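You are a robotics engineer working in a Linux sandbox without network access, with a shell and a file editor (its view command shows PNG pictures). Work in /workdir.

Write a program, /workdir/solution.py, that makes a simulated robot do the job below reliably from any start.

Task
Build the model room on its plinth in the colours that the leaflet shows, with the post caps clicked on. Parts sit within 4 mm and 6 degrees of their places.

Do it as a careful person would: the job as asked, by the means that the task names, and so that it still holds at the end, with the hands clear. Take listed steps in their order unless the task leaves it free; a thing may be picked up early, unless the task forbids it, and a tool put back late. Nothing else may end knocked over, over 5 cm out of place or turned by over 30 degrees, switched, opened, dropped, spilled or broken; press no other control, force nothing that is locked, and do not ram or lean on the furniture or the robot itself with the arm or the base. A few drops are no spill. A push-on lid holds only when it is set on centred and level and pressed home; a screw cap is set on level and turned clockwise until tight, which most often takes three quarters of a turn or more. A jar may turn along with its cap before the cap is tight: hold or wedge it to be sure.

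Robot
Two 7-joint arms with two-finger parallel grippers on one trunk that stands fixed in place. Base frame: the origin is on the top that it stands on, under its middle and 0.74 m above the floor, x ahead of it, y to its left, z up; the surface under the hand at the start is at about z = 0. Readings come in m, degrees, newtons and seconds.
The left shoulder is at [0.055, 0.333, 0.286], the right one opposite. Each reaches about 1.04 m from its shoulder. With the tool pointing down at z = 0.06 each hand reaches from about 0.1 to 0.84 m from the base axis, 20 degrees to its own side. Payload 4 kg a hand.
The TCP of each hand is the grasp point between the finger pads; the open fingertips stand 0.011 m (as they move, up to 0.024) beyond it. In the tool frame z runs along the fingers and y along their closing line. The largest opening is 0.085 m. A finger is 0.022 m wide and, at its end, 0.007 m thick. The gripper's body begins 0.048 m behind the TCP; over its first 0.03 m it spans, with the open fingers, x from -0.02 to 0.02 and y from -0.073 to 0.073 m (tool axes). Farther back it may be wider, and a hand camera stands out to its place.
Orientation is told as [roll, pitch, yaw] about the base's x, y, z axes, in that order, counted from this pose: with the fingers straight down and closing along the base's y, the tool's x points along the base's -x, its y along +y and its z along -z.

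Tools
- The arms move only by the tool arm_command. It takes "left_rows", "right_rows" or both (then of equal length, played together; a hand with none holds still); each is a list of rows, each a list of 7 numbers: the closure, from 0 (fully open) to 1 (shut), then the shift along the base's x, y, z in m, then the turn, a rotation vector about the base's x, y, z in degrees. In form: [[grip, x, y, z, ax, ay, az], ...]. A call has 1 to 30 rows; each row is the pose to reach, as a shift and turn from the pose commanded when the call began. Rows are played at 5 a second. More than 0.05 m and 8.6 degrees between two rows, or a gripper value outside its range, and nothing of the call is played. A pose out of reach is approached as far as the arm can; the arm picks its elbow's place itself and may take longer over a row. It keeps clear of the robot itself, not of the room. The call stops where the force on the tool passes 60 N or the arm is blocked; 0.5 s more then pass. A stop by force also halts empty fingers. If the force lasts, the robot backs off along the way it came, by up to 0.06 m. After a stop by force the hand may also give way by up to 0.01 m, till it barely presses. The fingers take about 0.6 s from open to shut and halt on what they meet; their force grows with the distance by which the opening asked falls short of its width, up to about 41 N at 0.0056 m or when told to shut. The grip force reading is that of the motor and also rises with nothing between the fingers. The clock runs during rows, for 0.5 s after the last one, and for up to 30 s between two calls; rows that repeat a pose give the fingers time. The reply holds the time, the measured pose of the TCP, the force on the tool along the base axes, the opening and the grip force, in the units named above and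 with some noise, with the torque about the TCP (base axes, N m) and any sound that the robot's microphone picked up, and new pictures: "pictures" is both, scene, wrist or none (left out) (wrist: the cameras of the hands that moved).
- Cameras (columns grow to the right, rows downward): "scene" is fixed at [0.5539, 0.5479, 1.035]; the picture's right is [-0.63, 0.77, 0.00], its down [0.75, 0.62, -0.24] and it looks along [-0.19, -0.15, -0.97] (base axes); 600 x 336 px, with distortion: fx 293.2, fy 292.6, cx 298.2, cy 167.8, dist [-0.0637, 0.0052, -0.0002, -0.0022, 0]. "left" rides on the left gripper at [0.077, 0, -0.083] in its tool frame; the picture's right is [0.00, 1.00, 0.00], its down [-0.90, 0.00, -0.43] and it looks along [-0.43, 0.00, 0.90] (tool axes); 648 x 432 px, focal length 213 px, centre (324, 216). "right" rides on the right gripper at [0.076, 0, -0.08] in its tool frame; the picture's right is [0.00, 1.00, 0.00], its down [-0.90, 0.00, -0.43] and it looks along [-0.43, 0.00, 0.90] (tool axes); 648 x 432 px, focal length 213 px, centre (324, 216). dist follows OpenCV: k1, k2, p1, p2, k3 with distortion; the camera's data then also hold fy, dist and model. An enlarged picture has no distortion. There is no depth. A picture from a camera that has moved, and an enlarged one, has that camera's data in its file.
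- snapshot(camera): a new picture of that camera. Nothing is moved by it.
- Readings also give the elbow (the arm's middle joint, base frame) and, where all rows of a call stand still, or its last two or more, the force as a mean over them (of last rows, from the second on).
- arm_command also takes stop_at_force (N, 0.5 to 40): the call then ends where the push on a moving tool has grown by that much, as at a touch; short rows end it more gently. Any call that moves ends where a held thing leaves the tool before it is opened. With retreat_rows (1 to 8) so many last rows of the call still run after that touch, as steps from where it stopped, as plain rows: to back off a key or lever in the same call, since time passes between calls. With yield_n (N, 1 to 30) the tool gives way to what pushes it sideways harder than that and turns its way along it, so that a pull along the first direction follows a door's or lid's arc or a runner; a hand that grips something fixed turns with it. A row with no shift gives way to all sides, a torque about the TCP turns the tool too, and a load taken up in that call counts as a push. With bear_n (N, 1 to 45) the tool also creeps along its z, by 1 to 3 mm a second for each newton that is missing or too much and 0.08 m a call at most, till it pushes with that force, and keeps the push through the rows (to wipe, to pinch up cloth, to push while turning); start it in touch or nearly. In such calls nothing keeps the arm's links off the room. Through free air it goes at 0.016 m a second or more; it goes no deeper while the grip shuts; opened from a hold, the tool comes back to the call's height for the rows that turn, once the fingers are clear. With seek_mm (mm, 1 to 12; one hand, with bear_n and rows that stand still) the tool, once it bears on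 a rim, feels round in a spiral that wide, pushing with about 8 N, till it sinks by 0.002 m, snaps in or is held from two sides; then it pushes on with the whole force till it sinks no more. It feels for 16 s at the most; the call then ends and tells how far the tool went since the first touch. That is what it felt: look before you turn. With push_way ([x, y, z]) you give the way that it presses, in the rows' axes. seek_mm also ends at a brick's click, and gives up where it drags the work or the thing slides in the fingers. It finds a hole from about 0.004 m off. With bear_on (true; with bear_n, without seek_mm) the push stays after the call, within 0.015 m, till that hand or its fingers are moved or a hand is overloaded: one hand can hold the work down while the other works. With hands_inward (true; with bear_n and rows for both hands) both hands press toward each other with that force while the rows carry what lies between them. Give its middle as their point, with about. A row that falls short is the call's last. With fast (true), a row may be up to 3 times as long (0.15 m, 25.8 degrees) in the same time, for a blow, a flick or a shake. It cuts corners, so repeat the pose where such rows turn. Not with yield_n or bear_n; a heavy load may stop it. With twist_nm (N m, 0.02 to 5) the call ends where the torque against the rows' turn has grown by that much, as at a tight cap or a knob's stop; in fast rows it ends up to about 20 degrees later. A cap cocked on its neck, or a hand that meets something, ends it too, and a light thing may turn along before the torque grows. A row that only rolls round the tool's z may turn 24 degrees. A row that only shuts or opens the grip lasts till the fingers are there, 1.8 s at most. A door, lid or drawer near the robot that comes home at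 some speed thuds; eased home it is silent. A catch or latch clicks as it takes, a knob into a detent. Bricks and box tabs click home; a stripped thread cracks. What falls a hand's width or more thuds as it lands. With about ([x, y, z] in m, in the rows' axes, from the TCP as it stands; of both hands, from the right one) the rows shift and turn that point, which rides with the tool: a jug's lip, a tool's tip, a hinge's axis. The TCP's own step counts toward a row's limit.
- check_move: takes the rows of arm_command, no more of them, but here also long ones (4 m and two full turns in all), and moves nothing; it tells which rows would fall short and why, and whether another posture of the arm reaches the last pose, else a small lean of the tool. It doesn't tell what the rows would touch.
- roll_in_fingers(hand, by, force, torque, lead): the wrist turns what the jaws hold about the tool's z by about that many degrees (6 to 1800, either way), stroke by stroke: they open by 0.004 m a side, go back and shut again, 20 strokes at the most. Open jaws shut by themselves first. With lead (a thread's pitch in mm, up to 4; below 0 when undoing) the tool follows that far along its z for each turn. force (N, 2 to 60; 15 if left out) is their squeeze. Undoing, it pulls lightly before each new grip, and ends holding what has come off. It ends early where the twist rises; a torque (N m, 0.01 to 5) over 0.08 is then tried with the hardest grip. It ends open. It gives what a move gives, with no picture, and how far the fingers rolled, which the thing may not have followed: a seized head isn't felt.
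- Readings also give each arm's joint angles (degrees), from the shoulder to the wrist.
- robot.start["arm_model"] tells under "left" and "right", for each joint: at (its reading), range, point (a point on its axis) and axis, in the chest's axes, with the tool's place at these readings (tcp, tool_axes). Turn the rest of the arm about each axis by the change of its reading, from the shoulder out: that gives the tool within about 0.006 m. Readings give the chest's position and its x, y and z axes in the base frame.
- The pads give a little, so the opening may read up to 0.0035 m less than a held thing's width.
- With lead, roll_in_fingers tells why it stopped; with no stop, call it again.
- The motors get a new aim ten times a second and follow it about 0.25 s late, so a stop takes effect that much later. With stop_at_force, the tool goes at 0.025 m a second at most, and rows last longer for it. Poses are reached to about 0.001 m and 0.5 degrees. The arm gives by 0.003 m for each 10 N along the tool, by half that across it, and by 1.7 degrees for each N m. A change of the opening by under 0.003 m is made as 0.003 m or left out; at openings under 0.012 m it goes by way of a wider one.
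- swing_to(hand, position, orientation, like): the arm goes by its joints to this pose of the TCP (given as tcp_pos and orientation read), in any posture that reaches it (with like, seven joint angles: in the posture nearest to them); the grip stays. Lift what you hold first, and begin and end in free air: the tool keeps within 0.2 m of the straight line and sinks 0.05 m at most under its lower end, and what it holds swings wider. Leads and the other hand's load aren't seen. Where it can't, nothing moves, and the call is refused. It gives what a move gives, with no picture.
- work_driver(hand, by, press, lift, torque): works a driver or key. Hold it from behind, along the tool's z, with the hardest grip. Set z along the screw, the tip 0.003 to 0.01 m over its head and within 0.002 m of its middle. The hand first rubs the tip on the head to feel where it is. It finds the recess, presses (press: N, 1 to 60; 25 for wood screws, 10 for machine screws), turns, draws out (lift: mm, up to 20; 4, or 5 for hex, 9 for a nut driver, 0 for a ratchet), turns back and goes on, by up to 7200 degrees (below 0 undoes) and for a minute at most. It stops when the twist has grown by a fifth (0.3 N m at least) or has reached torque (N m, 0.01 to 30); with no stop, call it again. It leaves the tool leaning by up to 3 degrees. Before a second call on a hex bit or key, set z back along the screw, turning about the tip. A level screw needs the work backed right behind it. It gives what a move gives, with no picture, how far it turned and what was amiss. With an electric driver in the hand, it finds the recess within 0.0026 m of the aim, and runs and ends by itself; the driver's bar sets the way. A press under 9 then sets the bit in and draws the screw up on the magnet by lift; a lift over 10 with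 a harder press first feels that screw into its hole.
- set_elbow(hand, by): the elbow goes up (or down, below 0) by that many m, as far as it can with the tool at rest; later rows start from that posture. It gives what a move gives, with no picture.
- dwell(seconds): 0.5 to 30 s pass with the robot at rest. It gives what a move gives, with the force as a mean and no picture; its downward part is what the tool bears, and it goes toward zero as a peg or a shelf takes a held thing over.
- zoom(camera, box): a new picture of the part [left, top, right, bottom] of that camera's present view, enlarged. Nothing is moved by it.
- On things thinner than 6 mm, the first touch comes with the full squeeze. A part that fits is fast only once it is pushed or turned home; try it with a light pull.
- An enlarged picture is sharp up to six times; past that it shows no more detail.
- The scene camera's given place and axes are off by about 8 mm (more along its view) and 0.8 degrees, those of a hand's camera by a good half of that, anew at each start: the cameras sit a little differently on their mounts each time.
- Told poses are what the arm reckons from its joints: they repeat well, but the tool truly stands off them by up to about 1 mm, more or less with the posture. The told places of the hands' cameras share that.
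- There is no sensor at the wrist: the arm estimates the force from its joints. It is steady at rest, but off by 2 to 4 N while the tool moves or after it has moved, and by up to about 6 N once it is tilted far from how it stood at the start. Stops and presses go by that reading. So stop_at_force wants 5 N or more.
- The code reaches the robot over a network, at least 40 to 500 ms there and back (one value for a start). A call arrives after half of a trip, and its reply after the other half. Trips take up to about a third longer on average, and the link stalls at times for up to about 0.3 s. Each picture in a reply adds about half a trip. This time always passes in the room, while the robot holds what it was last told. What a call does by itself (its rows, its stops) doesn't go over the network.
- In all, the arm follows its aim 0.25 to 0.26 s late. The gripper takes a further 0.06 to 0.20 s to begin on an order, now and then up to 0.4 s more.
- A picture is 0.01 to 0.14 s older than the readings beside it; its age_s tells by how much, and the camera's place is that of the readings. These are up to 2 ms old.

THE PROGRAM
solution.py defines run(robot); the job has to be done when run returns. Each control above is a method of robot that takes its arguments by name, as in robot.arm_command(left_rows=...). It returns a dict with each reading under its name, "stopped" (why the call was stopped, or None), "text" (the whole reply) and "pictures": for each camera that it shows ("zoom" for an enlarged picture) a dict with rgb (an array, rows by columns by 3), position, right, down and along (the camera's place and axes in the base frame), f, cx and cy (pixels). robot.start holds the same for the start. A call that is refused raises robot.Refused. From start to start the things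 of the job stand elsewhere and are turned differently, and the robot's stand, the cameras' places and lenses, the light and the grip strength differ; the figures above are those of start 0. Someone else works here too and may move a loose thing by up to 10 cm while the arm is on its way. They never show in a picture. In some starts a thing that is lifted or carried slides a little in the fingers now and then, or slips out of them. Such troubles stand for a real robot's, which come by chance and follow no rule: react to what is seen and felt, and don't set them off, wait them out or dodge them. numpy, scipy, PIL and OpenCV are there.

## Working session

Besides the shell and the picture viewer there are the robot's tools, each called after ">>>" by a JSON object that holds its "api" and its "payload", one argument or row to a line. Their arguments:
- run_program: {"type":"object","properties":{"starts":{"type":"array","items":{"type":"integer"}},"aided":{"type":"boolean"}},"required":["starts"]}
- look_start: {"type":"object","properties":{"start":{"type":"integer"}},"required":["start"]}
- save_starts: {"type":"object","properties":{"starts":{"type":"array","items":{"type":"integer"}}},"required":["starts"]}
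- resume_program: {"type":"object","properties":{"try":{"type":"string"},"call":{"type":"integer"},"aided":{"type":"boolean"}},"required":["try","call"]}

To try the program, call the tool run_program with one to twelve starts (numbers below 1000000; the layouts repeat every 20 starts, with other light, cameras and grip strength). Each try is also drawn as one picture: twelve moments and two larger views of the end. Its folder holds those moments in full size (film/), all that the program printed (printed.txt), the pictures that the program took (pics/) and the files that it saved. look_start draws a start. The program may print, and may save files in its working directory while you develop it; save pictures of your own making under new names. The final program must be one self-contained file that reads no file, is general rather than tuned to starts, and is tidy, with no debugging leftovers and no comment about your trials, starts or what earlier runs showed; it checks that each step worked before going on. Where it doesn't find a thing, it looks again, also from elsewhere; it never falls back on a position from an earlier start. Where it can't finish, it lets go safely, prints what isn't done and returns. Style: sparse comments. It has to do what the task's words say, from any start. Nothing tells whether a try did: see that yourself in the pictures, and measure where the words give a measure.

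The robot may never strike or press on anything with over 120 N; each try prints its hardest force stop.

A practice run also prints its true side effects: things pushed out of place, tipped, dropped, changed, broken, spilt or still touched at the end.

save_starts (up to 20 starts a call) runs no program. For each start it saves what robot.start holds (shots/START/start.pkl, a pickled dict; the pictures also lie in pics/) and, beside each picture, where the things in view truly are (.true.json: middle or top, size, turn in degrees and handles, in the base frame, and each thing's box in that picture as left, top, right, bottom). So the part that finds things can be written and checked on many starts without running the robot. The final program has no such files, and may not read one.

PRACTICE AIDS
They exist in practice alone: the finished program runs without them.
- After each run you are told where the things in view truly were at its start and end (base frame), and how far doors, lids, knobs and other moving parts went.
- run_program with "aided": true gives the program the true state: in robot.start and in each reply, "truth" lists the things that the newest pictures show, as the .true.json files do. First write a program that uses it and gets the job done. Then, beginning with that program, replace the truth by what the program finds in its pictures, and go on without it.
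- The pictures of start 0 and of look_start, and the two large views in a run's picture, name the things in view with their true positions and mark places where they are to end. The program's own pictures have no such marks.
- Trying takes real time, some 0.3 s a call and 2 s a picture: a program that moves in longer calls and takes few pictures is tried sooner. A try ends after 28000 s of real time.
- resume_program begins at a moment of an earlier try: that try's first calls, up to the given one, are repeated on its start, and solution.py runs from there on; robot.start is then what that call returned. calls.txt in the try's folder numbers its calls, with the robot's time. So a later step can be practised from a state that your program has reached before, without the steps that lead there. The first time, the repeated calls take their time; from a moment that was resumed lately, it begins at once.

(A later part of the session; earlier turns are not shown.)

```bash
cd /workdir; wc -l dev/src/*; cat dev/src/p7_build.py
```

```text
   194 dev/src/p1_geometry.py
   182 dev/src/p2_parts.py
   440 dev/src/p3_vision.py
   270 dev/src/p4_arm.py
   171 dev/src/p5_plan.py
   282 dev/src/p6_job.py
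   558 dev/src/p7_build.py
  2097 total


# ---------------------------------------------------------------- building

ASIDES = [frame(np.array([x, y, 0]) * MM) for x, y in ((0, 0), (0, 0), (0, 0.6), (0, -0.6), (0.8, 0), (-0.8, 0))]


def posts_of(target):
    """The names of the posts that a part at this place of the plinth goes between or onto."""
    return [name for name, shape, T in STEPS if shape is POST and np.linalg.norm((T - target)[:2, 3]) < 0.08]


def entry_height(shape, target):
    """How far over its seat a part first meets what it goes into."""
    if shape is POST:
        return TENON
    return POST_TOP + (shape is CAP) * PEG.size[2] + shape.size[2] / 2 - target[2, 3]


Thing = collections.namedtuple('Thing', 'shape pose')


class Builder(Bench):
    def __init__(self, robot):
        super().__init__(robot)
        self.shunned = []
        self.station = self.grasped = self.lost = self.lent = self.released = None
        self.tops = {name: np.r_[T[:2, 3], POST_TOP] for name, shape, T in STEPS if shape is POST}

    def seat(self, shape, target):
        """Where a part ends and where it enters, with the posts standing as they were seen."""
        seat = self.plinth @ target
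        entry = shifted(seat, entry_height(shape, target) * Z)
        if shape is not POST:
            tops = [apply(self.plinth, self.tops[name]) for name in posts_of(target)]
            entry[:2, 3] = np.mean(tops, 0)[:2]
            if shape is CAP:
                seat[:2, 3] = entry[:2, 3]
            else:
                entry[:3, :3] = turn(Z, (heading(tops[1] - tops[0]) - heading(seat[:3, 0]) + 90) % 180 - 90) @ seat[:3, :3]
        return seat, entry

    def best_setting(self, shape, target, tool, width):
        """Cost, flip and height of release for putting a part in its place with the tool at this pose on it."""
        seat = self.seat(shape, target)[0]
        room, best = self.room().around(seat[:3, 3]), (np.inf, None, 0)
        for flip in shape.flips[::2 if shape is CAP else 1]:
            T = seat @ flip @ tool
            if T[2, 2] < -0.6 and abs(T[2, 1]) < 0.2:
                for early in (0, 0.008, 0.016, 0.024, 0.034) if shape.size[0] > 0.1 else (0,):
                    if early / 0.02 < best[0]:
                        cost = room.strain(self.arm, shifted(T, early * Z), width + 8 * MM, rises=(0, 0.015, 0.04, 0.07))
                        best = min(best, (cost + early / 0.02, flip, early), key=lambda option: option[0])
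        return best

    def rank(self, fit):
        """Low for a part that is best taken next: well seen, and in the model's way."""
        return np.interp(apart(fit.pose, self.plinth[:3, 3]), (0.1, 0.14, 0.38, 0.6), (-1, 0, 0, 0.8)) - fit.quality

    def locate(self, shape):
        """A loose part of this shape, freshly seen from close by; one that got lost on the way comes first."""
        for again in range(4):
            tried, fits = [], sorted(self.loose + self.leads, key=self.rank)
            known = [fit for fit in fits if fit.shape is shape or (fit.shape.colour == shape.colour and fit.quality < 0.7)]
            if again and shape.kind in PANELS:
                known += [fit for fit in fits if fit.shape.kind in PANELS and fit.quality > 0.55]
            for place in [self.lost] * (self.lost is not None) + [fit.pose[:3, 3] for fit in known]:
                if len(tried) < 4 and all(np.linalg.norm((place - p)[:2]) > 0.06 for p in tried):
                    tried.append(place)
                    self.inspect(place, LOOKOUT + 0.07 * (again % 2))
                    self.lost = None
                    near = [thing for thing in self.loose
                            if thing.shape is shape and thing.quality > 0.65 and apart(thing.pose, place) < 0.08]
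                    if near:
                        return max(near, key=lambda thing: thing.quality - 3 * apart(thing.pose, place))
            if not any(thing.shape is shape and thing.quality > 0.65 for thing in self.loose) or again:
                self.sweep()
        raise Trouble(f'no {shape.colour} {shape.kind} was found')

    def drag(self, T, shift, force):
        """Presses with the shut fingers at this pose and slides what lies under them."""
        arm = self.arm
        arm.opening = 0.0
        self.travel(shifted(T, 0.018 * Z))
        if arm.touch(shifted(T, -0.008 * Z)):
            arm.move(arm.aim, shifted(arm.aim, shift), step=0.005, bear_n=force, push_way=[0, 0, -1])
        arm.move(shifted(arm.aim, 0.04 * Z), step=0.01)

    def pull_plinth(self):
        """Slides the plinth outward where it stands too near the arm to be worked on."""
        clutter = self.clutter()
        for _ in range(4):
            self.station = self.plinth
            shift, room = choose_shift(self.arm, self.plinth, clutter, self.loose), self.room()
            if np.linalg.norm(shift) < 0.016:
                return
            spots = [self.plinth[:3, 3] + DECK * Z + ahead * unit(shift) for ahead in (0.075, 0.06, 0.04)]
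            cost, T = cheapest((cost + 0.3 * i, T) for i, spot in enumerate(spots) for cost, T in [choose_touch(self.arm, room, spot)])
            if cost == np.inf:
                raise Trouble('the plinth is out of reach')
            self.drag(T, shift, 20)
            self.plinth = shifted(self.plinth, shift)
            self.find_plinth()

    def plinth_strayed(self):
        return gap(self.plinth, self.station)[0] > 0.015

    def pick(self, thing, pose, grip, opening, spread=None):
        """Closes the fingers on a part, after a last look at it."""
        arm, shape = self.arm, thing.shape
        T = pose @ grip.tool
        way = approach(T)
        overlap = (apply(pose, shape.skin) @ way).max() - (apply(T, arm.skin(opening)[0]) @ way).min()
        rise = overlap + 0.012
        arm.opening = opening
        self.travel(shifted(T, rise * way))
        self.shunned.append(T)
        view = self.look(outline(shape, pose, 0.012))
        if spread is None:
            upright = np.abs(pose[2, :3]) > 0.7
            spread = leeway(np.where(upright, 0.5, 4), np.where(upright & (shape is not CAP), 3, 0.3))
        fit = Fit(shape, pose, [view], spread, self.screens(thing) + self.stands + PLINTH.boxes.at(self.plinth), (6, 4) + FINE)
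        if fit.count > 15 and (fit.quality < 0.4 or gap(fit.pose, pose)[0] > 2 * spread[:3].max()):
            raise Trouble(f'the {shape.kind} is not where it was')
        T = fit.pose @ grip.tool
        arm.reach(shifted(T, rise * way))
        if arm.touch(T) and gap(arm.pose, T)[0] > np.clip(overlap - 4 * MM, 2 * MM, 8 * MM):
            arm.move(shifted(arm.aim, rise * way))
            raise Trouble(f'the fingers met something beside the {shape.kind}')
        if abs(arm.grip() - grip.width + 1 * MM) > 3 * MM:
            arm.open(opening)
            arm.move(shifted(arm.aim, rise * way))
            raise Trouble(f'the fingers did not close on the {shape.kind}')
        self.shunned.pop()
        self.grasped = inv(arm.pose) @ fit.pose
        self.held = shape, self.grasped

    def meeting(self, roll=0):
        """The helper's pose when a part changes hands: level, and pointing at the working arm's side."""
        side = np.sign(self.arm.shoulder[1])
        return frame((self.arm.shoulder[0] + 0.32, 0.1 * side, 0.28), turn(Y, roll) @ axes(-side * X, side * Y))

    def best_handover(self, shape, tool, width):
        """Cost, helper's pose and helper's grip for passing on a part that is held with the tool at this pose on it."""
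        options, width_there = [], shape.size[1] + 0.03
        for roll in range(-135, 136, 45):
            H = self.meeting(roll)
            hand = Room((finger_boxes(width_there) + palm_boxes(width_there) + self.helper.rigid).at(H))
            for grip in helper_grips(shape) if self.helper.ease(H) > 5 else ():
                T = H @ inv(grip) @ tool
                if T[2, 2] < -0.6:
                    options.append((hand.strain(self.arm, T, width + 0.016), H, grip))
        return cheapest(options)

    def hand_over(self):
        """Passes the part to the helper, which turns it upright."""
        arm, helper, shape = self.arm, self.helper, self.held[0]
        cost, H, grip = (*self.best_handover(shape, inv(self.held[1]), arm.width), None)[:3]
        if cost == np.inf:
            raise Trouble(f'the {shape.kind} cannot be passed on')
        self.travel(H @ inv(grip) @ inv(self.held[1]))
        helper.opening = shape.size[1] + 0.03
        self.travel(H @ frame(-0.1 * Z), helper)
        self.measure_hold([self.look(outline(shape, arm.pose @ self.held[1], 0.014))])
        H = arm.pose @ self.held[1] @ grip
        helper.reach(H @ frame(-0.04 * Z))
        helper.feel(H, 7)
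        if abs(helper.grip() - shape.size[1] + 1 * MM) > 3 * MM:
            helper.open(WIDE_OPEN / 2 + 0.01)
            raise Trouble(f'the other hand did not get the {shape.kind}')
        self.lent, self.held = (shape, inv(helper.pose) @ arm.pose @ self.held[1]), None
        arm.open(arm.width + 0.014)
        arm.reach(shifted(arm.aim, 0.08 * approach(arm.aim)), step=0.02)

    def take_back(self, target):
        helper, (shape, hold) = self.helper, self.lent
        helper.reach(self.meeting())
        self.other_hand = helper.front() + helper.rigid.at(helper.pose)
        thing = Thing(shape, helper.pose @ hold)
        plan = self.plan_grip(thing, lambda grip: self.best_setting(shape, target, grip.tool, grip.width)[0])
        if not plan:
            raise Trouble(f'the {shape.kind} cannot be taken back')
        self.pick(thing, *plan[1:], leeway((4, 2, 6), (1, 4, 2)) if shape is not POST else leeway((4, 2, 6), (1, 4, 1)))
        helper.open(helper.width + 0.02)

    def withdraw_helper(self):
        helper = self.helper
        self.lent, self.other_hand = None, Boxes()
        if helper.aim[2, 2] > -0.5:
            helper.open(helper.width + 0.02)
            helper.move(helper.aim @ frame(-0.09 * Z), step=0.02)
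        self.park(helper)

    def best_rest(self, tool, width):
        """Cost and tool pose for setting a cap down on the plinth's floor: nearly upright, or else squarely on its side."""
        room, options = self.room().around(self.plinth[:3, 3]), []
        cap, fingers = apply(inv(tool), CAP.skin), self.arm.skin(width)[0]
        for yaw, pitch, spot in itertools.product(range(0, 360, 30), range(-66, 67, 4), (0.015, 0.04)):
            R = tool_down(yaw, pitch)
            tilt = angle(R @ tool[2, :3], Z)
            if tilt < 32 or 85 < tilt < 91:
                place = apply(self.plinth, np.array([spot, -spot, DECK])) - R @ inv(tool)[:3, 3] * (1, 1, 0)
                height = max(0.5 * MM - (cap @ R[2]).min(), 2 * MM - (fingers @ R[2]).min())
                options.append(((tilt / 20) ** 2 if tilt < 32 else 9, frame(place + height * Z, R)))
        best = np.inf, None
        for cost, T in sorted(options, key=lambda option: option[0]):
            if cost < best[0]:
                best = cheapest([best, (cost + room.strain(self.arm, T, width + 8 * MM), T)])
        return best

    def set_down(self):
        arm = self.arm
        cost, T = self.best_rest(inv(self.held[1]), arm.width)
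        if cost == np.inf:
            raise Trouble('the cap cannot be set down')
        self.travel(shifted(T, 0.02 * Z))
        arm.feel(T, 7)
        self.lost = (arm.pose @ self.held[1])[:3, 3]
        self.let_go()

    def measure_hold(self, views, height=None):
        """Finds how the part sits in the fingers now; it may have slid, rolled or swivelled. A touch tells its height."""
        shape, tool = self.held[0], self.arm.pose
        pose, closing = tool @ self.grasped, np.abs(self.grasped[1, :3]) > 0.7
        if height is not None:
            pose[2, 3] = height
        upright, pads = np.abs(pose[2, :3]) > 0.7, self.arm.tip() - 0.011 * tool[:3, 2]
        slack = 0.7 if shape.kind in GROOVED else 1.5
        spread = leeway(np.where(closing, 1, np.where(upright, 2 * slack if height is None else 0.3, slack)), np.where(closing, 4, 0.4))
        rolls, doubt = ((0, -4, 4), 25) if shape is CAP else ((0,), 6)
        fits, depth = [], (apply(pose, shape.skin) - self.arm.tip())[:, 2].max() / MM
        for slides, swivels, enough in (((0, 4, 8, 13), (0, -5, 5, -12, 12), 0.65),
                                        ((0, 8, 16), (0, -10, 10, -22, 22, -32, 32, -44, 44), 0.42),
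                                        (np.arange(depth, 16, -5), (0, -5, 5, -12, 12), 0.65)):
            for slid, swivel, rolled in itertools.product(slides if height is None else (0,), swivels, rolls):
                start = turned(shifted(pose, (rolled * np.cross(Z, tool[:3, 1]) - slid * Z) * MM), turn(tool[:3, 1], swivel), pads)
                fits.append(Fit(shape, start, views, spread, self.structure() + self.other_hand, (4,) + FINE,
                                pivot=apply(inv(start), pads)))
            fit = max(fits, key=lambda fit: fit.match - np.dot(gap(fit.pose, pose), (doubt, 0.004)))
            if fit.match > (0.8 if shape.kind in PANELS else enough):
                self.held = shape, inv(tool) @ fit.pose
                return fit
        raise Askew(f'the {shape.kind} has shifted too far in the fingers')

    def measure_pegs(self, names, views, held=Boxes()):
        """Finds the tops of the posts, which may lean in their sockets."""
        for name in names:
            guess = self.plinth @ frame(self.tops[name])
            fit = Fit(PEG, guess, views, leeway((2, 2, 0.1), 0.01), self.screens(name) + held, (4,) + FINE)
            if fit.score > 0.55 and fit.count > 20:
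                self.tops[name] = apply(inv(self.plinth), fit.pose[:3, 3])

    def measure_all(self, target, detail, height=None):
        """Looks at the held part and its place together; False if the plinth is not where it was."""
        shape, hold = self.held
        whole = np.vstack([outline(shape, self.arm.pose @ hold, 0.014), outline(PLINTH, self.plinth, 0)])
        views = [self.look(whole), self.look(detail)]
        self.measure_hold(views, height)
        held = shape.boxes.at(self.arm.pose @ self.held[1]).grown(0.5 * MM)
        if not self.track_plinth(views, held=held):
            return False
        if shape is not POST:
            self.measure_pegs(posts_of(target), views, held)
        return True

    def tool_poses(self, target, flip):
        """The tool with the held part at its seat and at its entry."""
        return [T @ flip @ inv(self.held[1]) for T in self.seat(self.held[0], target)]

    def hover(self, target, flip):
        """Where the held part waits to go in: a panel or rail with the wooden floor behind its far end, to show it well."""
        entry, shape = self.tool_poses(target, flip)[1], self.held[0]
        if shape.kind not in GROOVED:
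            return shifted(entry, (0.028 if shape is CAP else 0.02) * Z)
        inward, ahead = self.plinth[:3, :3] @ unit(target[:3, 3] * (-1, -1, 0)), unit(entry[:3, 0] * (1, 1, 0))
        sight = (entry @ (self.held[1] - self.arm.camera.mount))[:3, 3] + shape.size[0] / 2 * ahead
        back = np.clip(0.016 - POST_TOP * (sight @ ahead) / sight[2], 0, 0.04)
        options = [shifted(entry, 0.028 * Z + share * (0.045 * inward - back * ahead)) for share in (1, 0.67, 0)]
        return max(options, key=lambda T: self.arm.ease(T) > 2)

    def line_up(self, target, flip):
        """Holds the part ready to go in, going by pictures that show both it and its entry."""
        arm, shape = self.arm, self.held[0]
        for _ in range(6):
            self.travel(self.hover(target, flip))
            seen = np.vstack([outline(shape, T, 0.014) for T in (arm.pose @ self.held[1], self.seat(shape, target)[1])])
            if shape.kind in GROOVED:
                ahead = (seen - arm.pose[:3, 3]) @ unit(arm.pose[:3, 0] * (1, 1, 0))
                seen = seen[ahead > np.median(ahead)]
            if not self.measure_all(target, seen):
                self.find_plinth()
                continue
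            distance, degrees = gap(self.hover(target, flip), arm.pose)
            if distance < 8 * MM and degrees < 2.5:
                return
        raise Trouble(f'the {shape.kind} could not be lined up')

    def plant(self, target, flip):
        """Stands the post beside its socket, where it can be measured best, and feels it in from there."""
        arm = self.arm
        entry = self.tool_poses(target, flip)[1]
        beside = shifted(entry, -4 * MM * unit(entry[:3, 0] * (1, 1, 0)))
        arm.reach(shifted(beside, 0.014 * Z))
        if not arm.touch(shifted(beside, -0.03 * Z)):
            return False
        rim = (self.seat(POST, target)[1] @ flip @ inv(self.grasped))[2, 3]
        if arm.pose[2, 3] > rim - 5 * MM:
            rim, foot = arm.pose[2, 3], self.plinth @ shifted(target, (DECK + 0.01 - target[2, 3]) * Z)
            if not self.measure_all(target, outline(CAP, foot, 0.012), target[2, 3] + TENON):
                return False
            entry = self.tool_poses(target, flip)[1]
            if gap(entry, arm.aim)[1] > 9:
                return False
            arm.move(shifted(arm.aim, 0.009 * Z), shifted(entry, 0.006 * Z), shifted(entry, 0.002 * Z), step=0.004)
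        arm.seek()
        return rim - arm.pose[2, 3] > 0.009

    def slide_in(self, target, flip, early):
        """Lowers a panel or rail down the grooves; False if it catches."""
        seat, entry = self.tool_poses(target, flip)
        total = entry[2, 3] - seat[2, 3]
        depths = np.r_[-0.016, -0.011, 0.005, 0.011, 0.017, np.arange(0.032, total - early - 0.01, 0.02)]
        depths = np.r_[depths, total - (early or np.arange(0.006, -0.012, -0.004))]
        poses = [blend(entry, seat, np.clip(depth / total, 0, 1)) for depth in depths]
        poses = [shifted(T, (entry[2, 3] - depth - T[2, 3]) * Z) for T, depth in zip(poses, depths)]
        self.arm.reach(poses[0])
        self.arm.sink(poses[1:])
        return self.arm.pose[2, 3] - seat[2, 3] < early + 0.014

    def set_on(self, target, flip):
        """Lowers a cap onto its peg; False if it stands on top of the peg or meets nothing."""
        seat, entry = self.tool_poses(target, flip)
        self.arm.reach(shifted(entry, 0.016 * Z))
        heights = np.r_[0.019, np.arange(0.008, -0.012, -0.003)]
        return not self.arm.sink([shifted(seat, height * Z) for height in heights]) and self.arm.pose[2, 3] < seat[2, 3] + 5 * MM

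    def let_go(self):
        arm = self.arm
        arm.open(arm.width + 9 * MM)
        self.held = None
        arm.move(shifted(arm.aim, 0.045 * approach(arm.aim)), step=0.015)

    def put(self, target):
        """Lowers the held part into its place and lets go; tells whether it was let go before it was home."""
        arm, shape = self.arm, self.held[0]
        for aside in ASIDES:
            cost, flip, early = self.best_setting(shape, target, inv(self.held[1]), arm.width)
            if cost == np.inf:
                raise Trouble(f'the hand has no room to put the {shape.kind} in')
            self.line_up(target, flip)
            flip = flip @ aside
            if self.plant(target, flip) if shape is POST else (
                    self.set_on(target, flip) if shape is CAP else self.slide_in(target, flip, early)):
                self.let_go()
                return early > 0
            arm.move(shifted(arm.aim, (self.tool_poses(target, flip)[1][2, 3] + 0.02 - arm.aim[2, 3]) * Z), step=0.008)
        raise Askew(f'the {shape.kind} would not go in')

    def survey(self):
        """Views of the model from three sides."""
        region = np.vstack([outline(PLINTH, shifted(self.plinth, z * Z), 0) for z in (0, 0.16)])
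        views = self.circle(self.plinth[:3, 3], region)
        if not self.track_plinth(views):
            self.find_plinth()
            views = self.circle(self.plinth[:3, 3], None)
        return views

    def find_in_place(self, name, shape, target, views):
        """The part's pose on the plinth, if it is at its place or straight over it."""
        seat, screens = self.plinth @ target, self.screens(name) + PLINTH.boxes.at(self.plinth)
        if shape is CAP:
            heights = (0, 0.005)
        else:
            heights = (0, 0.008) if shape is POST else np.arange(0, 0.05, 0.008)
        fits = [Fit(shape, shifted(seat, h * Z), views, leeway((2, 2, 4), 3), screens, (5,) + FINE) for h in heights]
        fit = max(fits, key=lambda fit: fit.quality - 3 * gap(fit.pose, seat)[0])
        pose = inv(self.plinth) @ fit.pose
        off, tilt = np.linalg.norm((pose - target)[:2, 3]), angle(pose[:3, 2], Z)
        if fit.quality > 0.55 and off < (6 if shape is CAP else 3) * MM and tilt < 12:
            return pose
        if shape is POST:
            peg = Fit(PEG, self.plinth @ frame(self.tops[name]), views, leeway((2, 2, 1), 0.01), screens, (4,) + FINE)
            if peg.score > 0.7 and peg.count > 30 and abs(peg.pose[2, 3] - POST_TOP) < 2 * MM:
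                return target
        return None

    def press_home(self, shape, target, pose):
        """Pushes a part down with the shut fingers; tells how much too high it is then."""
        arm = self.arm
        home, top = (apply(self.plinth @ T, shape.size / 2 * Z) for T in (target, pose))
        cost, T = choose_touch(arm, self.room().around(home), home)
        if cost == np.inf:
            raise Trouble(f'the hand has no room to press the {shape.kind} home')
        T = shifted(T, (top - home) * (1, 1, 0))
        arm.opening = 0.0
        self.travel(shifted(T, (top[2] - home[2] + 0.014) * Z))
        if not arm.touch(shifted(T, -0.007 * Z)):
            raise Trouble(f'the fingers did not meet the {shape.kind}')
        if shape is CAP and arm.tip()[2] - home[2] > 5 * MM:
            return arm.tip()[2] - home[2]
        return arm.press(50 if shape is CAP else 12, home) - home[2]

    def plan_grip(self, thing, *purposes):
        """A grip for the first purpose that has one; if need be, one that leaves it to touch to find what is in the way."""
        for tray_height, purpose in itertools.product((TRAY, BARE_TRAY, 0.0), purposes):
            room = self.room(thing, wary=tray_height > 0).around(thing.pose[:3, 3], tray_height)
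            plan = choose_grip(self.arm, room, thing.shape, thing.pose, purpose, self.shunned)
            if plan:
                return plan
        return None

    def take_up(self, shape, target):
        """Lifts a loose part: so that it can go straight to its place, or else so that it can be turned."""
        def straight(grip):
            return self.best_setting(shape, target, grip.tool, grip.width)[0]

        def turning(grip):
            return (self.best_rest(grip.tool, grip.width) if shape is CAP else self.best_handover(shape, grip.tool, grip.width))[0]

        first = self.locate(shape)
        others = [thing for thing in self.loose if thing.shape is shape and thing is not first and thing.quality > 0.9]
        for thing in [first] + sorted(others, key=self.rank):
            plan = self.plan_grip(thing, straight, turning)
            if plan:
                break
        else:
            raise Trouble(f'the hand has no room to take the {shape.kind}')
        self.pick(thing, *plan[1:])
        self.loose.remove(thing)
        self.arm.move(shifted(self.arm.aim, 0.028 * Z), step=0.01)

    def fetch(self, shape, target):
        """Ends with a part in the hand, held so that it can be put in its place."""
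        for _ in range(4):
            if self.helper.holding:
                self.take_back(target)
                self.withdraw_helper()
            if not self.held:
                if self.plinth_strayed():
                    self.sweep()
                    self.pull_plinth()
                self.take_up(shape, target)
            if self.best_setting(shape, target, inv(self.held[1]), self.arm.width)[0] < np.inf:
                return
            if self.plinth_strayed():
                raise Askew(f'the plinth has moved to where the {shape.kind} cannot go in')
            self.set_down() if shape is CAP else self.hand_over()
        raise Trouble(f'the {shape.kind} could not be turned')

    def settle(self, name, shape, target, early):
        """Checks a part that was let go, and pushes it home where it needs that."""
        views = self.survey()
        pose = self.find_in_place(name, shape, target, views)
        if pose is None:
            self.released = None
            raise Trouble(f'the {shape.kind} is not in its place')
        if shape is CAP or (shape is not POST and (early or pose[2, 3] - target[2, 3] > 1.5 * MM)):
            proud = self.press_home(shape, target, pose)
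            if shape is CAP and proud < 2.5 * MM and not self.link.clicks:
                self.press_home(shape, target, target)
            if proud > 2.5 * MM and not (shape is CAP and self.link.clicks):
                self.released = None
                raise Trouble(f'the {shape.kind} does not go home')
        self.built[name] = shape, target
        if shape is not CAP:
            self.measure_pegs([post for post in self.tops if post in self.built], views)

    def do(self, name, shape, target):
        if self.released is None:
            self.fetch(shape, target)
            self.link.clicks = 0
            self.released = self.put(target)
            self.lost = apply(self.plinth, target[:3, 3])
        self.settle(name, shape, target, self.released)
        self.released = self.lost = None

    def put_aside(self, arm):
        """Lays what the hand holds on a bare patch of table."""
        spots = level_grid(self.plinth[:3, 3], 0.46, 0.02, 0).reshape(-1, 3)
        spots = np.array([p for p in spots if 0.27 < self.arm.radius(p) < 0.62 and 0.27 < arm.radius(p) < 0.7
                          and min(other.radius(p) for other in (self.arm, self.helper) if other is not arm) > 0.42])
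        space = np.minimum(cKDTree(self.clutter()).query(spots)[0], PLINTH.boxes.at(self.plinth).distance(spots))
        spot = spots[np.argmax(np.minimum(space, 0.13) - 0.05 * np.linalg.norm(spots - arm.aim[:3, 3], axis=1))]
        T = frame(spot + 0.03 * Z, tool_down(arm.azimuth(spot) + 180))
        self.travel(shifted(T, 0.29 * Z), arm)
        arm.reach(shifted(T, 0.14 * Z), step=0.012)
        arm.sink([shifted(T, height * Z) for height in np.arange(0.135, 0, -0.004)])
        arm.open(WIDE_OPEN)
        self.held, self.lent, self.lost, self.other_hand = None, None, spot, Boxes()
        arm.reach(shifted(T, 0.2 * Z))

    def recover(self, afresh):
        """After a trouble: notes where a dropped part may be and lifts the hands clear; afresh, it empties them too."""
        arm, helper = self.arm, self.helper
        if self.held and not arm.holding:
            self.lost, self.held = arm.pose[:3, 3], None
        if self.lent and not helper.holding and not self.held:
            self.lost = helper.pose[:3, 3]
        if self.held or not helper.holding:
            self.withdraw_helper()
        if not self.held:
            arm.open(arm.width + 9 * MM)
        arm.move(shifted(arm.aim, np.clip(LOOKOUT - arm.aim[2, 3], 0.03 * (arm.aim[2, 3] < 0.36), 1) * Z), step=0.02)
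        if afresh and helper.holding:
            self.park(arm)
            self.put_aside(helper)
            self.park(helper)
        elif afresh and self.held:
            self.put_aside(arm)
        if afresh and any(apart(thing.pose, self.plinth[:3, 3]) < 0.14 for thing in self.loose):
            self.inspect(self.plinth[:3, 3])

    def persist(self, name, step, attempts):
        """Tries a step until it works; False if it never does."""
        trouble = None
        for attempt in range(attempts):
            try:
                if trouble:
                    self.recover(isinstance(trouble, Askew) or attempt % 3 == 0)
                step()
                return True
            except Trouble as fresh:
                trouble = fresh
                print(f'{name}: {trouble}')
        return False

    def check(self):
        """Looks the model over, rights caps that lean, and forgets what is not in its place."""
        for last in (False, False, True):
            views = self.survey()
            poses = {name: self.find_in_place(name, shape, target, views) if shape.kind in ('wall', 'cap') else target
                     for name, (shape, target) in self.built.items()}
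            leaning = [name for name, pose in poses.items()
                       if pose is not None and self.built[name][0] is CAP and gap(pose, self.built[name][1])[0] > 3 * MM]
            if last or not leaning:
                self.built = {name: part for name, part in self.built.items() if poses[name] is not None}
                return
            for name in leaning:
                self.press_home(*self.built[name], poses[name])

    def leave(self):
        if self.held or self.helper.holding:
            self.recover(True)
        for arm in (self.helper, self.arm):
            self.park(arm)


def run(robot):
    job = Builder(robot)
    if job.persist('looking round', job.set_up, 3):
        job.persist('plinth', job.pull_plinth, 2)
        for step in STEPS:
            if not job.persist(step[0], functools.partial(job.do, *step), 12):
                break
        job.persist('last check', job.check, 2)
    job.persist('hands', job.leave, 3)
    missing = [name for name, _, _ in STEPS if name not in job.built]
    print('Not done: ' + ', '.join(missing) if missing else 'The model room is built.')
```

```bash
cd /workdir; cat dev/src/p5_plan.py
```

```text
# ---------------------------------------------------------------- choosing how to hold a part

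TRAY, BARE_TRAY = 9.5 * MM, 7 * MM  # with its ribs, and without


def cheapest(options):
    return min(options, key=lambda option: option[0], default=(np.inf, None))


class Room:
    """What a hand has to keep clear of: boxes, the table, and patches of tray near the work."""

    def __init__(self, boxes, trays=None, tray_height=TRAY):
        self.boxes, self.trays, self.tray_height = boxes, trays, tray_height

    def around(self, point, tray_height=TRAY):
        return Room(self.boxes.near(point, 0.4), self.trays, tray_height)

    def height(self, points):
        above = points[:, 2].copy()
        low = above < TRAY + 4 * MM
        if self.trays and low.any():
            above[low] -= self.tray_height * (self.trays.query(points[low, :2])[0] < 2.5 * MM)
        return above.min()

    def distance(self, points, limit=0.03):
        low, high = points.min(0) - limit, points.max(0) + limit
        extent = np.einsum('nij,nj->ni', np.abs(self.boxes.R), self.boxes.half)
        least = limit
        for i in np.flatnonzero(np.all((self.boxes.centre + extent > low) & (self.boxes.centre - extent < high), 1)):
            near = points[np.all(np.abs(points - self.boxes.centre[i]) < extent[i] + least, 1)]
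            if len(near):
                least = min(least, Boxes(self.boxes.centre[i], self.boxes.half[i], self.boxes.R[i]).distance(near).min())
        return least

    def strain(self, arm, T, opening, way=Z, rises=(0, 0.02, 0.05)):
        """The cost of bringing the hand to this pose along the way; infinite where it cannot be there."""
        ease = arm.ease(T)
        if ease < 1:
            return np.inf
        fingers, body = (apply(T, points) for points in arm.skin(opening))
        if self.height(fingers) < 1.2 * MM or body[:, 2].min() < 12 * MM:
            return np.inf
        slack = 1.0
        for rise in rises:
            slack = min(slack, 2 * (self.distance(fingers + rise * way) - 1.2 * MM), self.distance(body + rise * way) - 5 * MM)
            if slack < 0:
                return np.inf
        ease = min(ease, arm.ease(shifted(T, 0.1 * way)))
        if ease < 1:
            return np.inf
        return (2 * np.exp(-slack / (4 * MM)) + 2 * np.exp(-ease / 6) + 2 * ramp(body[:, 2].min(), 0.05, 0.012)
                + (angle(T[:3, 2], -Z) / 30) ** 2)


class Grip:
    def __init__(self, shape, R, spot, bite, width):
        self.width, self.across = width * MM, abs(R[2, 1]) > 0.5
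        tip = fingertip(self.width)
        self.tool = frame(np.array(spot) * MM + (bite * MM - tip) * R[:, 2], R)
        pad = np.array([(x, self.width / 2 - 1.2 * MM, z) for x in np.arange(-10, 11, 2) * MM
                        for z in tip - np.arange(0.5, 37, 1) * MM])
        self.touch = np.count_nonzero(shape.boxes.distance(apply(self.tool, pad)) < 0)
        self.cost = 0.0


@functools.cache
def grips(shape):
    """Ways to hold the shape, best first; its flips give the others."""
    length, thickness, height = shape.size / MM
    pitches = [p * s for p in (0, 5, 10, 15, 20, 25, 32, 40, 48, 56) for s in (1, -1)][1:]
    steep = [p * s for p in range(65, 160, 10) for s in (1, -1)]
    if shape is CAP:
        bites = (7.5, 6, 4.5, 3, 1.5, 0, -1.5)
        ways = list(itertools.product(pitches + steep, [(0, 0, -2)], bites))
        ways += itertools.product(pitches[:7], [(-6, 0, -2), (6, 0, -2)], bites)
    elif shape is POST:
        ways = itertools.product(pitches + steep[:8], [(0, 0, z) for z in (44, 20, 0)], (24, 16, 9, 5, 2))
    elif shape is RAIL:
        ways = itertools.product(pitches[:15], [(x, 0, 0) for x in (0, -15, 15, -30, 30)], (5, 3.5, 2, 0.5, -1, -2.5))
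    else:
        spots = [(x, 0, height / 2 - 12) for x in (0, -12, 12, -25, 25, -45, 45)]
        ways = list(itertools.product(pitches + steep[:6], spots, (18, 11, 4, 0) if shape.kind == 'wall' else (13, 10, 4, 1, -2)))
        ways += itertools.product((150, 165, 180, 195, 210), [(0, 0, 12 - height / 2)], (10, 4))
    found = [Grip(shape, tool_down(0, pitch), spot, bite, thickness) for pitch, spot, bite in ways]
    if length > 100:
        ways = itertools.product((0, 180), pitches[:11], (0, -18, 18, -45, 45), (9, 6, 4.5, 3, 1.6, 0.5, -1.5, -3.3))
        found += [Grip(shape, turn(X, 90) @ tool_down(yaw, pitch), (x, 0, 0), bite, height) for yaw, pitch, x, bite in ways]
    for across in (False, True):
        family = [grip for grip in found if grip.across == across and grip.touch]
        for grip in family:
            share = grip.touch / max(other.touch for other in family)
            middle = grip.tool[:3, 3] + 0.012 * grip.tool[:3, 2]
            lever = abs(middle[0]) / {'wall': 0.004, 'dado': 0.008}.get(shape.kind, 0.025)
            grip.cost = -3 * np.log(share) + lever + (shape is POST) * abs(middle[2] - 0.032) / 0.04
            if shape.kind == 'wall':  # a swivel shows only while the camera sees the wall's end face
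                grip.cost += 2 * ramp(abs(apply(grip.tool, np.array([77, 0, -83]) * MM)[0]) - length / 2 * MM, 0.025, 0.01)
    return sorted((grip for grip in found if grip.touch > 8), key=lambda grip: grip.cost)


def helper_grips(shape):
    """Holds on an end of a part, with the part upright when the hand is level and its camera is underneath."""
    if shape is POST:
        grip = Grip(shape, axes(Y, X), (0, 0, -42), 10, 22)
    else:
        grip = Grip(shape, axes(Y, X), (-65, 0, 0), 36, shape.size[1] / MM)
    return [flip @ grip.tool for flip in shape.flips]


def approach(T):
    """The way out from a grip: as nearly upward as the pads allow."""
    return unit(Z - T[2, 1] * T[:3, 1])


def choose_touch(arm, room, point):
    """The cheapest (cost, tool pose) with the shut fingertips on the point."""
    leans = [np.eye(3)] + [turn(bearing(arm.azimuth(point) + side), by) for by in (12, 24) for side in range(0, 360, 90)]
    turns = [lean @ tool_down(yaw) for lean in leans for yaw in range(0, 360, 15)]
    options = [frame(point - fingertip(0) * R[:, 2], R) for R in turns]
    return cheapest((room.strain(arm, shifted(T, 6 * MM * Z), 0) + gap(T, arm.aim)[1] / 180 + angle(T[:3, 2], -Z) / 6, T)
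                    for T in options)


def choose_shift(arm, plinth, clutter, parts):
    """The shortest way for the plinth, clear of the clutter, to where the hand has room over the model and beside it."""
    places = apply(plinth, np.array([T[:3, 3] for _, _, T in STEPS[:5]]))
    middles = np.reshape([part.pose[:3, 3] * (1, 1, 0) for part in parts], (-1, 3))
    base = PLINTH.boxes.at(plinth)
    clutter = clutter[base.distance(clutter) < 0.21]

    def cost(shift):
        cramped = max(0, *(least - arm.radius(p + shift) for least, p in zip((0.225, 0.225, 0.225, 0.252, 0.252), places)))
        to_model = np.linalg.norm((middles[:, None] - places - shift)[..., :2], axis=2).min(1)
        crowded = np.maximum(0.08 - to_model, 0.042 - base.distance(middles - shift)).clip(0).sum()
        return 5 * cramped + 2 * crowded + np.linalg.norm(shift)

    options = [(cost(np.zeros(3)), np.zeros(3))]
    for degrees in range(-88, 89, 4):
        for shift in np.arange(0.01, 0.2, 0.004)[:, None] * bearing(arm.azimuth(plinth[:3, 3]) + degrees):
            if np.count_nonzero(base.distance(clutter - shift) < 5 * MM) > 2:
                break
            options.append((cost(shift), shift))
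    return cheapest(options)[1]


def choose_grip(arm, room, shape, pose, afterwards, shunned):
    """The cheapest (cost, pose of the part, grip, opening) for which afterwards(grip) has a finite cost too."""
    options = []
    for flip in shape.flips:
        for grip in grips(shape):
            T = pose @ flip @ grip.tool
            if T[2, 2] < -0.5 and abs(T[2, 1]) < 0.8:
                options.append((grip.cost + (np.degrees(np.arccos(min(1, -T[2, 2]))) / 30) ** 2, len(options), flip, grip, T))
    best, later = None, {}
    for bound, _, flip, grip, T in sorted(options):
        if best and bound >= best[0]:
            break
        if later.get(grip, 0) + bound >= (best[0] if best else np.inf):
            continue
        cost, opening = min((room.strain(arm, T, opening, approach(T)) + extra, opening) for extra, opening in (
            (0, min(grip.width + 16 * MM, WIDE_OPEN)), (1, grip.width + 8 * MM)))
        if cost == np.inf or room.height(apply(T, arm.skin(grip.width)[0])) < 1.2 * MM:
            continue
        if grip not in later:
            later[grip] = afterwards(grip)
        cost += grip.cost + later[grip] + sum(3.0 for S in shunned if np.all(np.less(gap(S, T), (12 * MM, 25))))
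        if cost < (best[0] if best else np.inf):
            best = cost, pose @ flip, grip, opening
    return best
```

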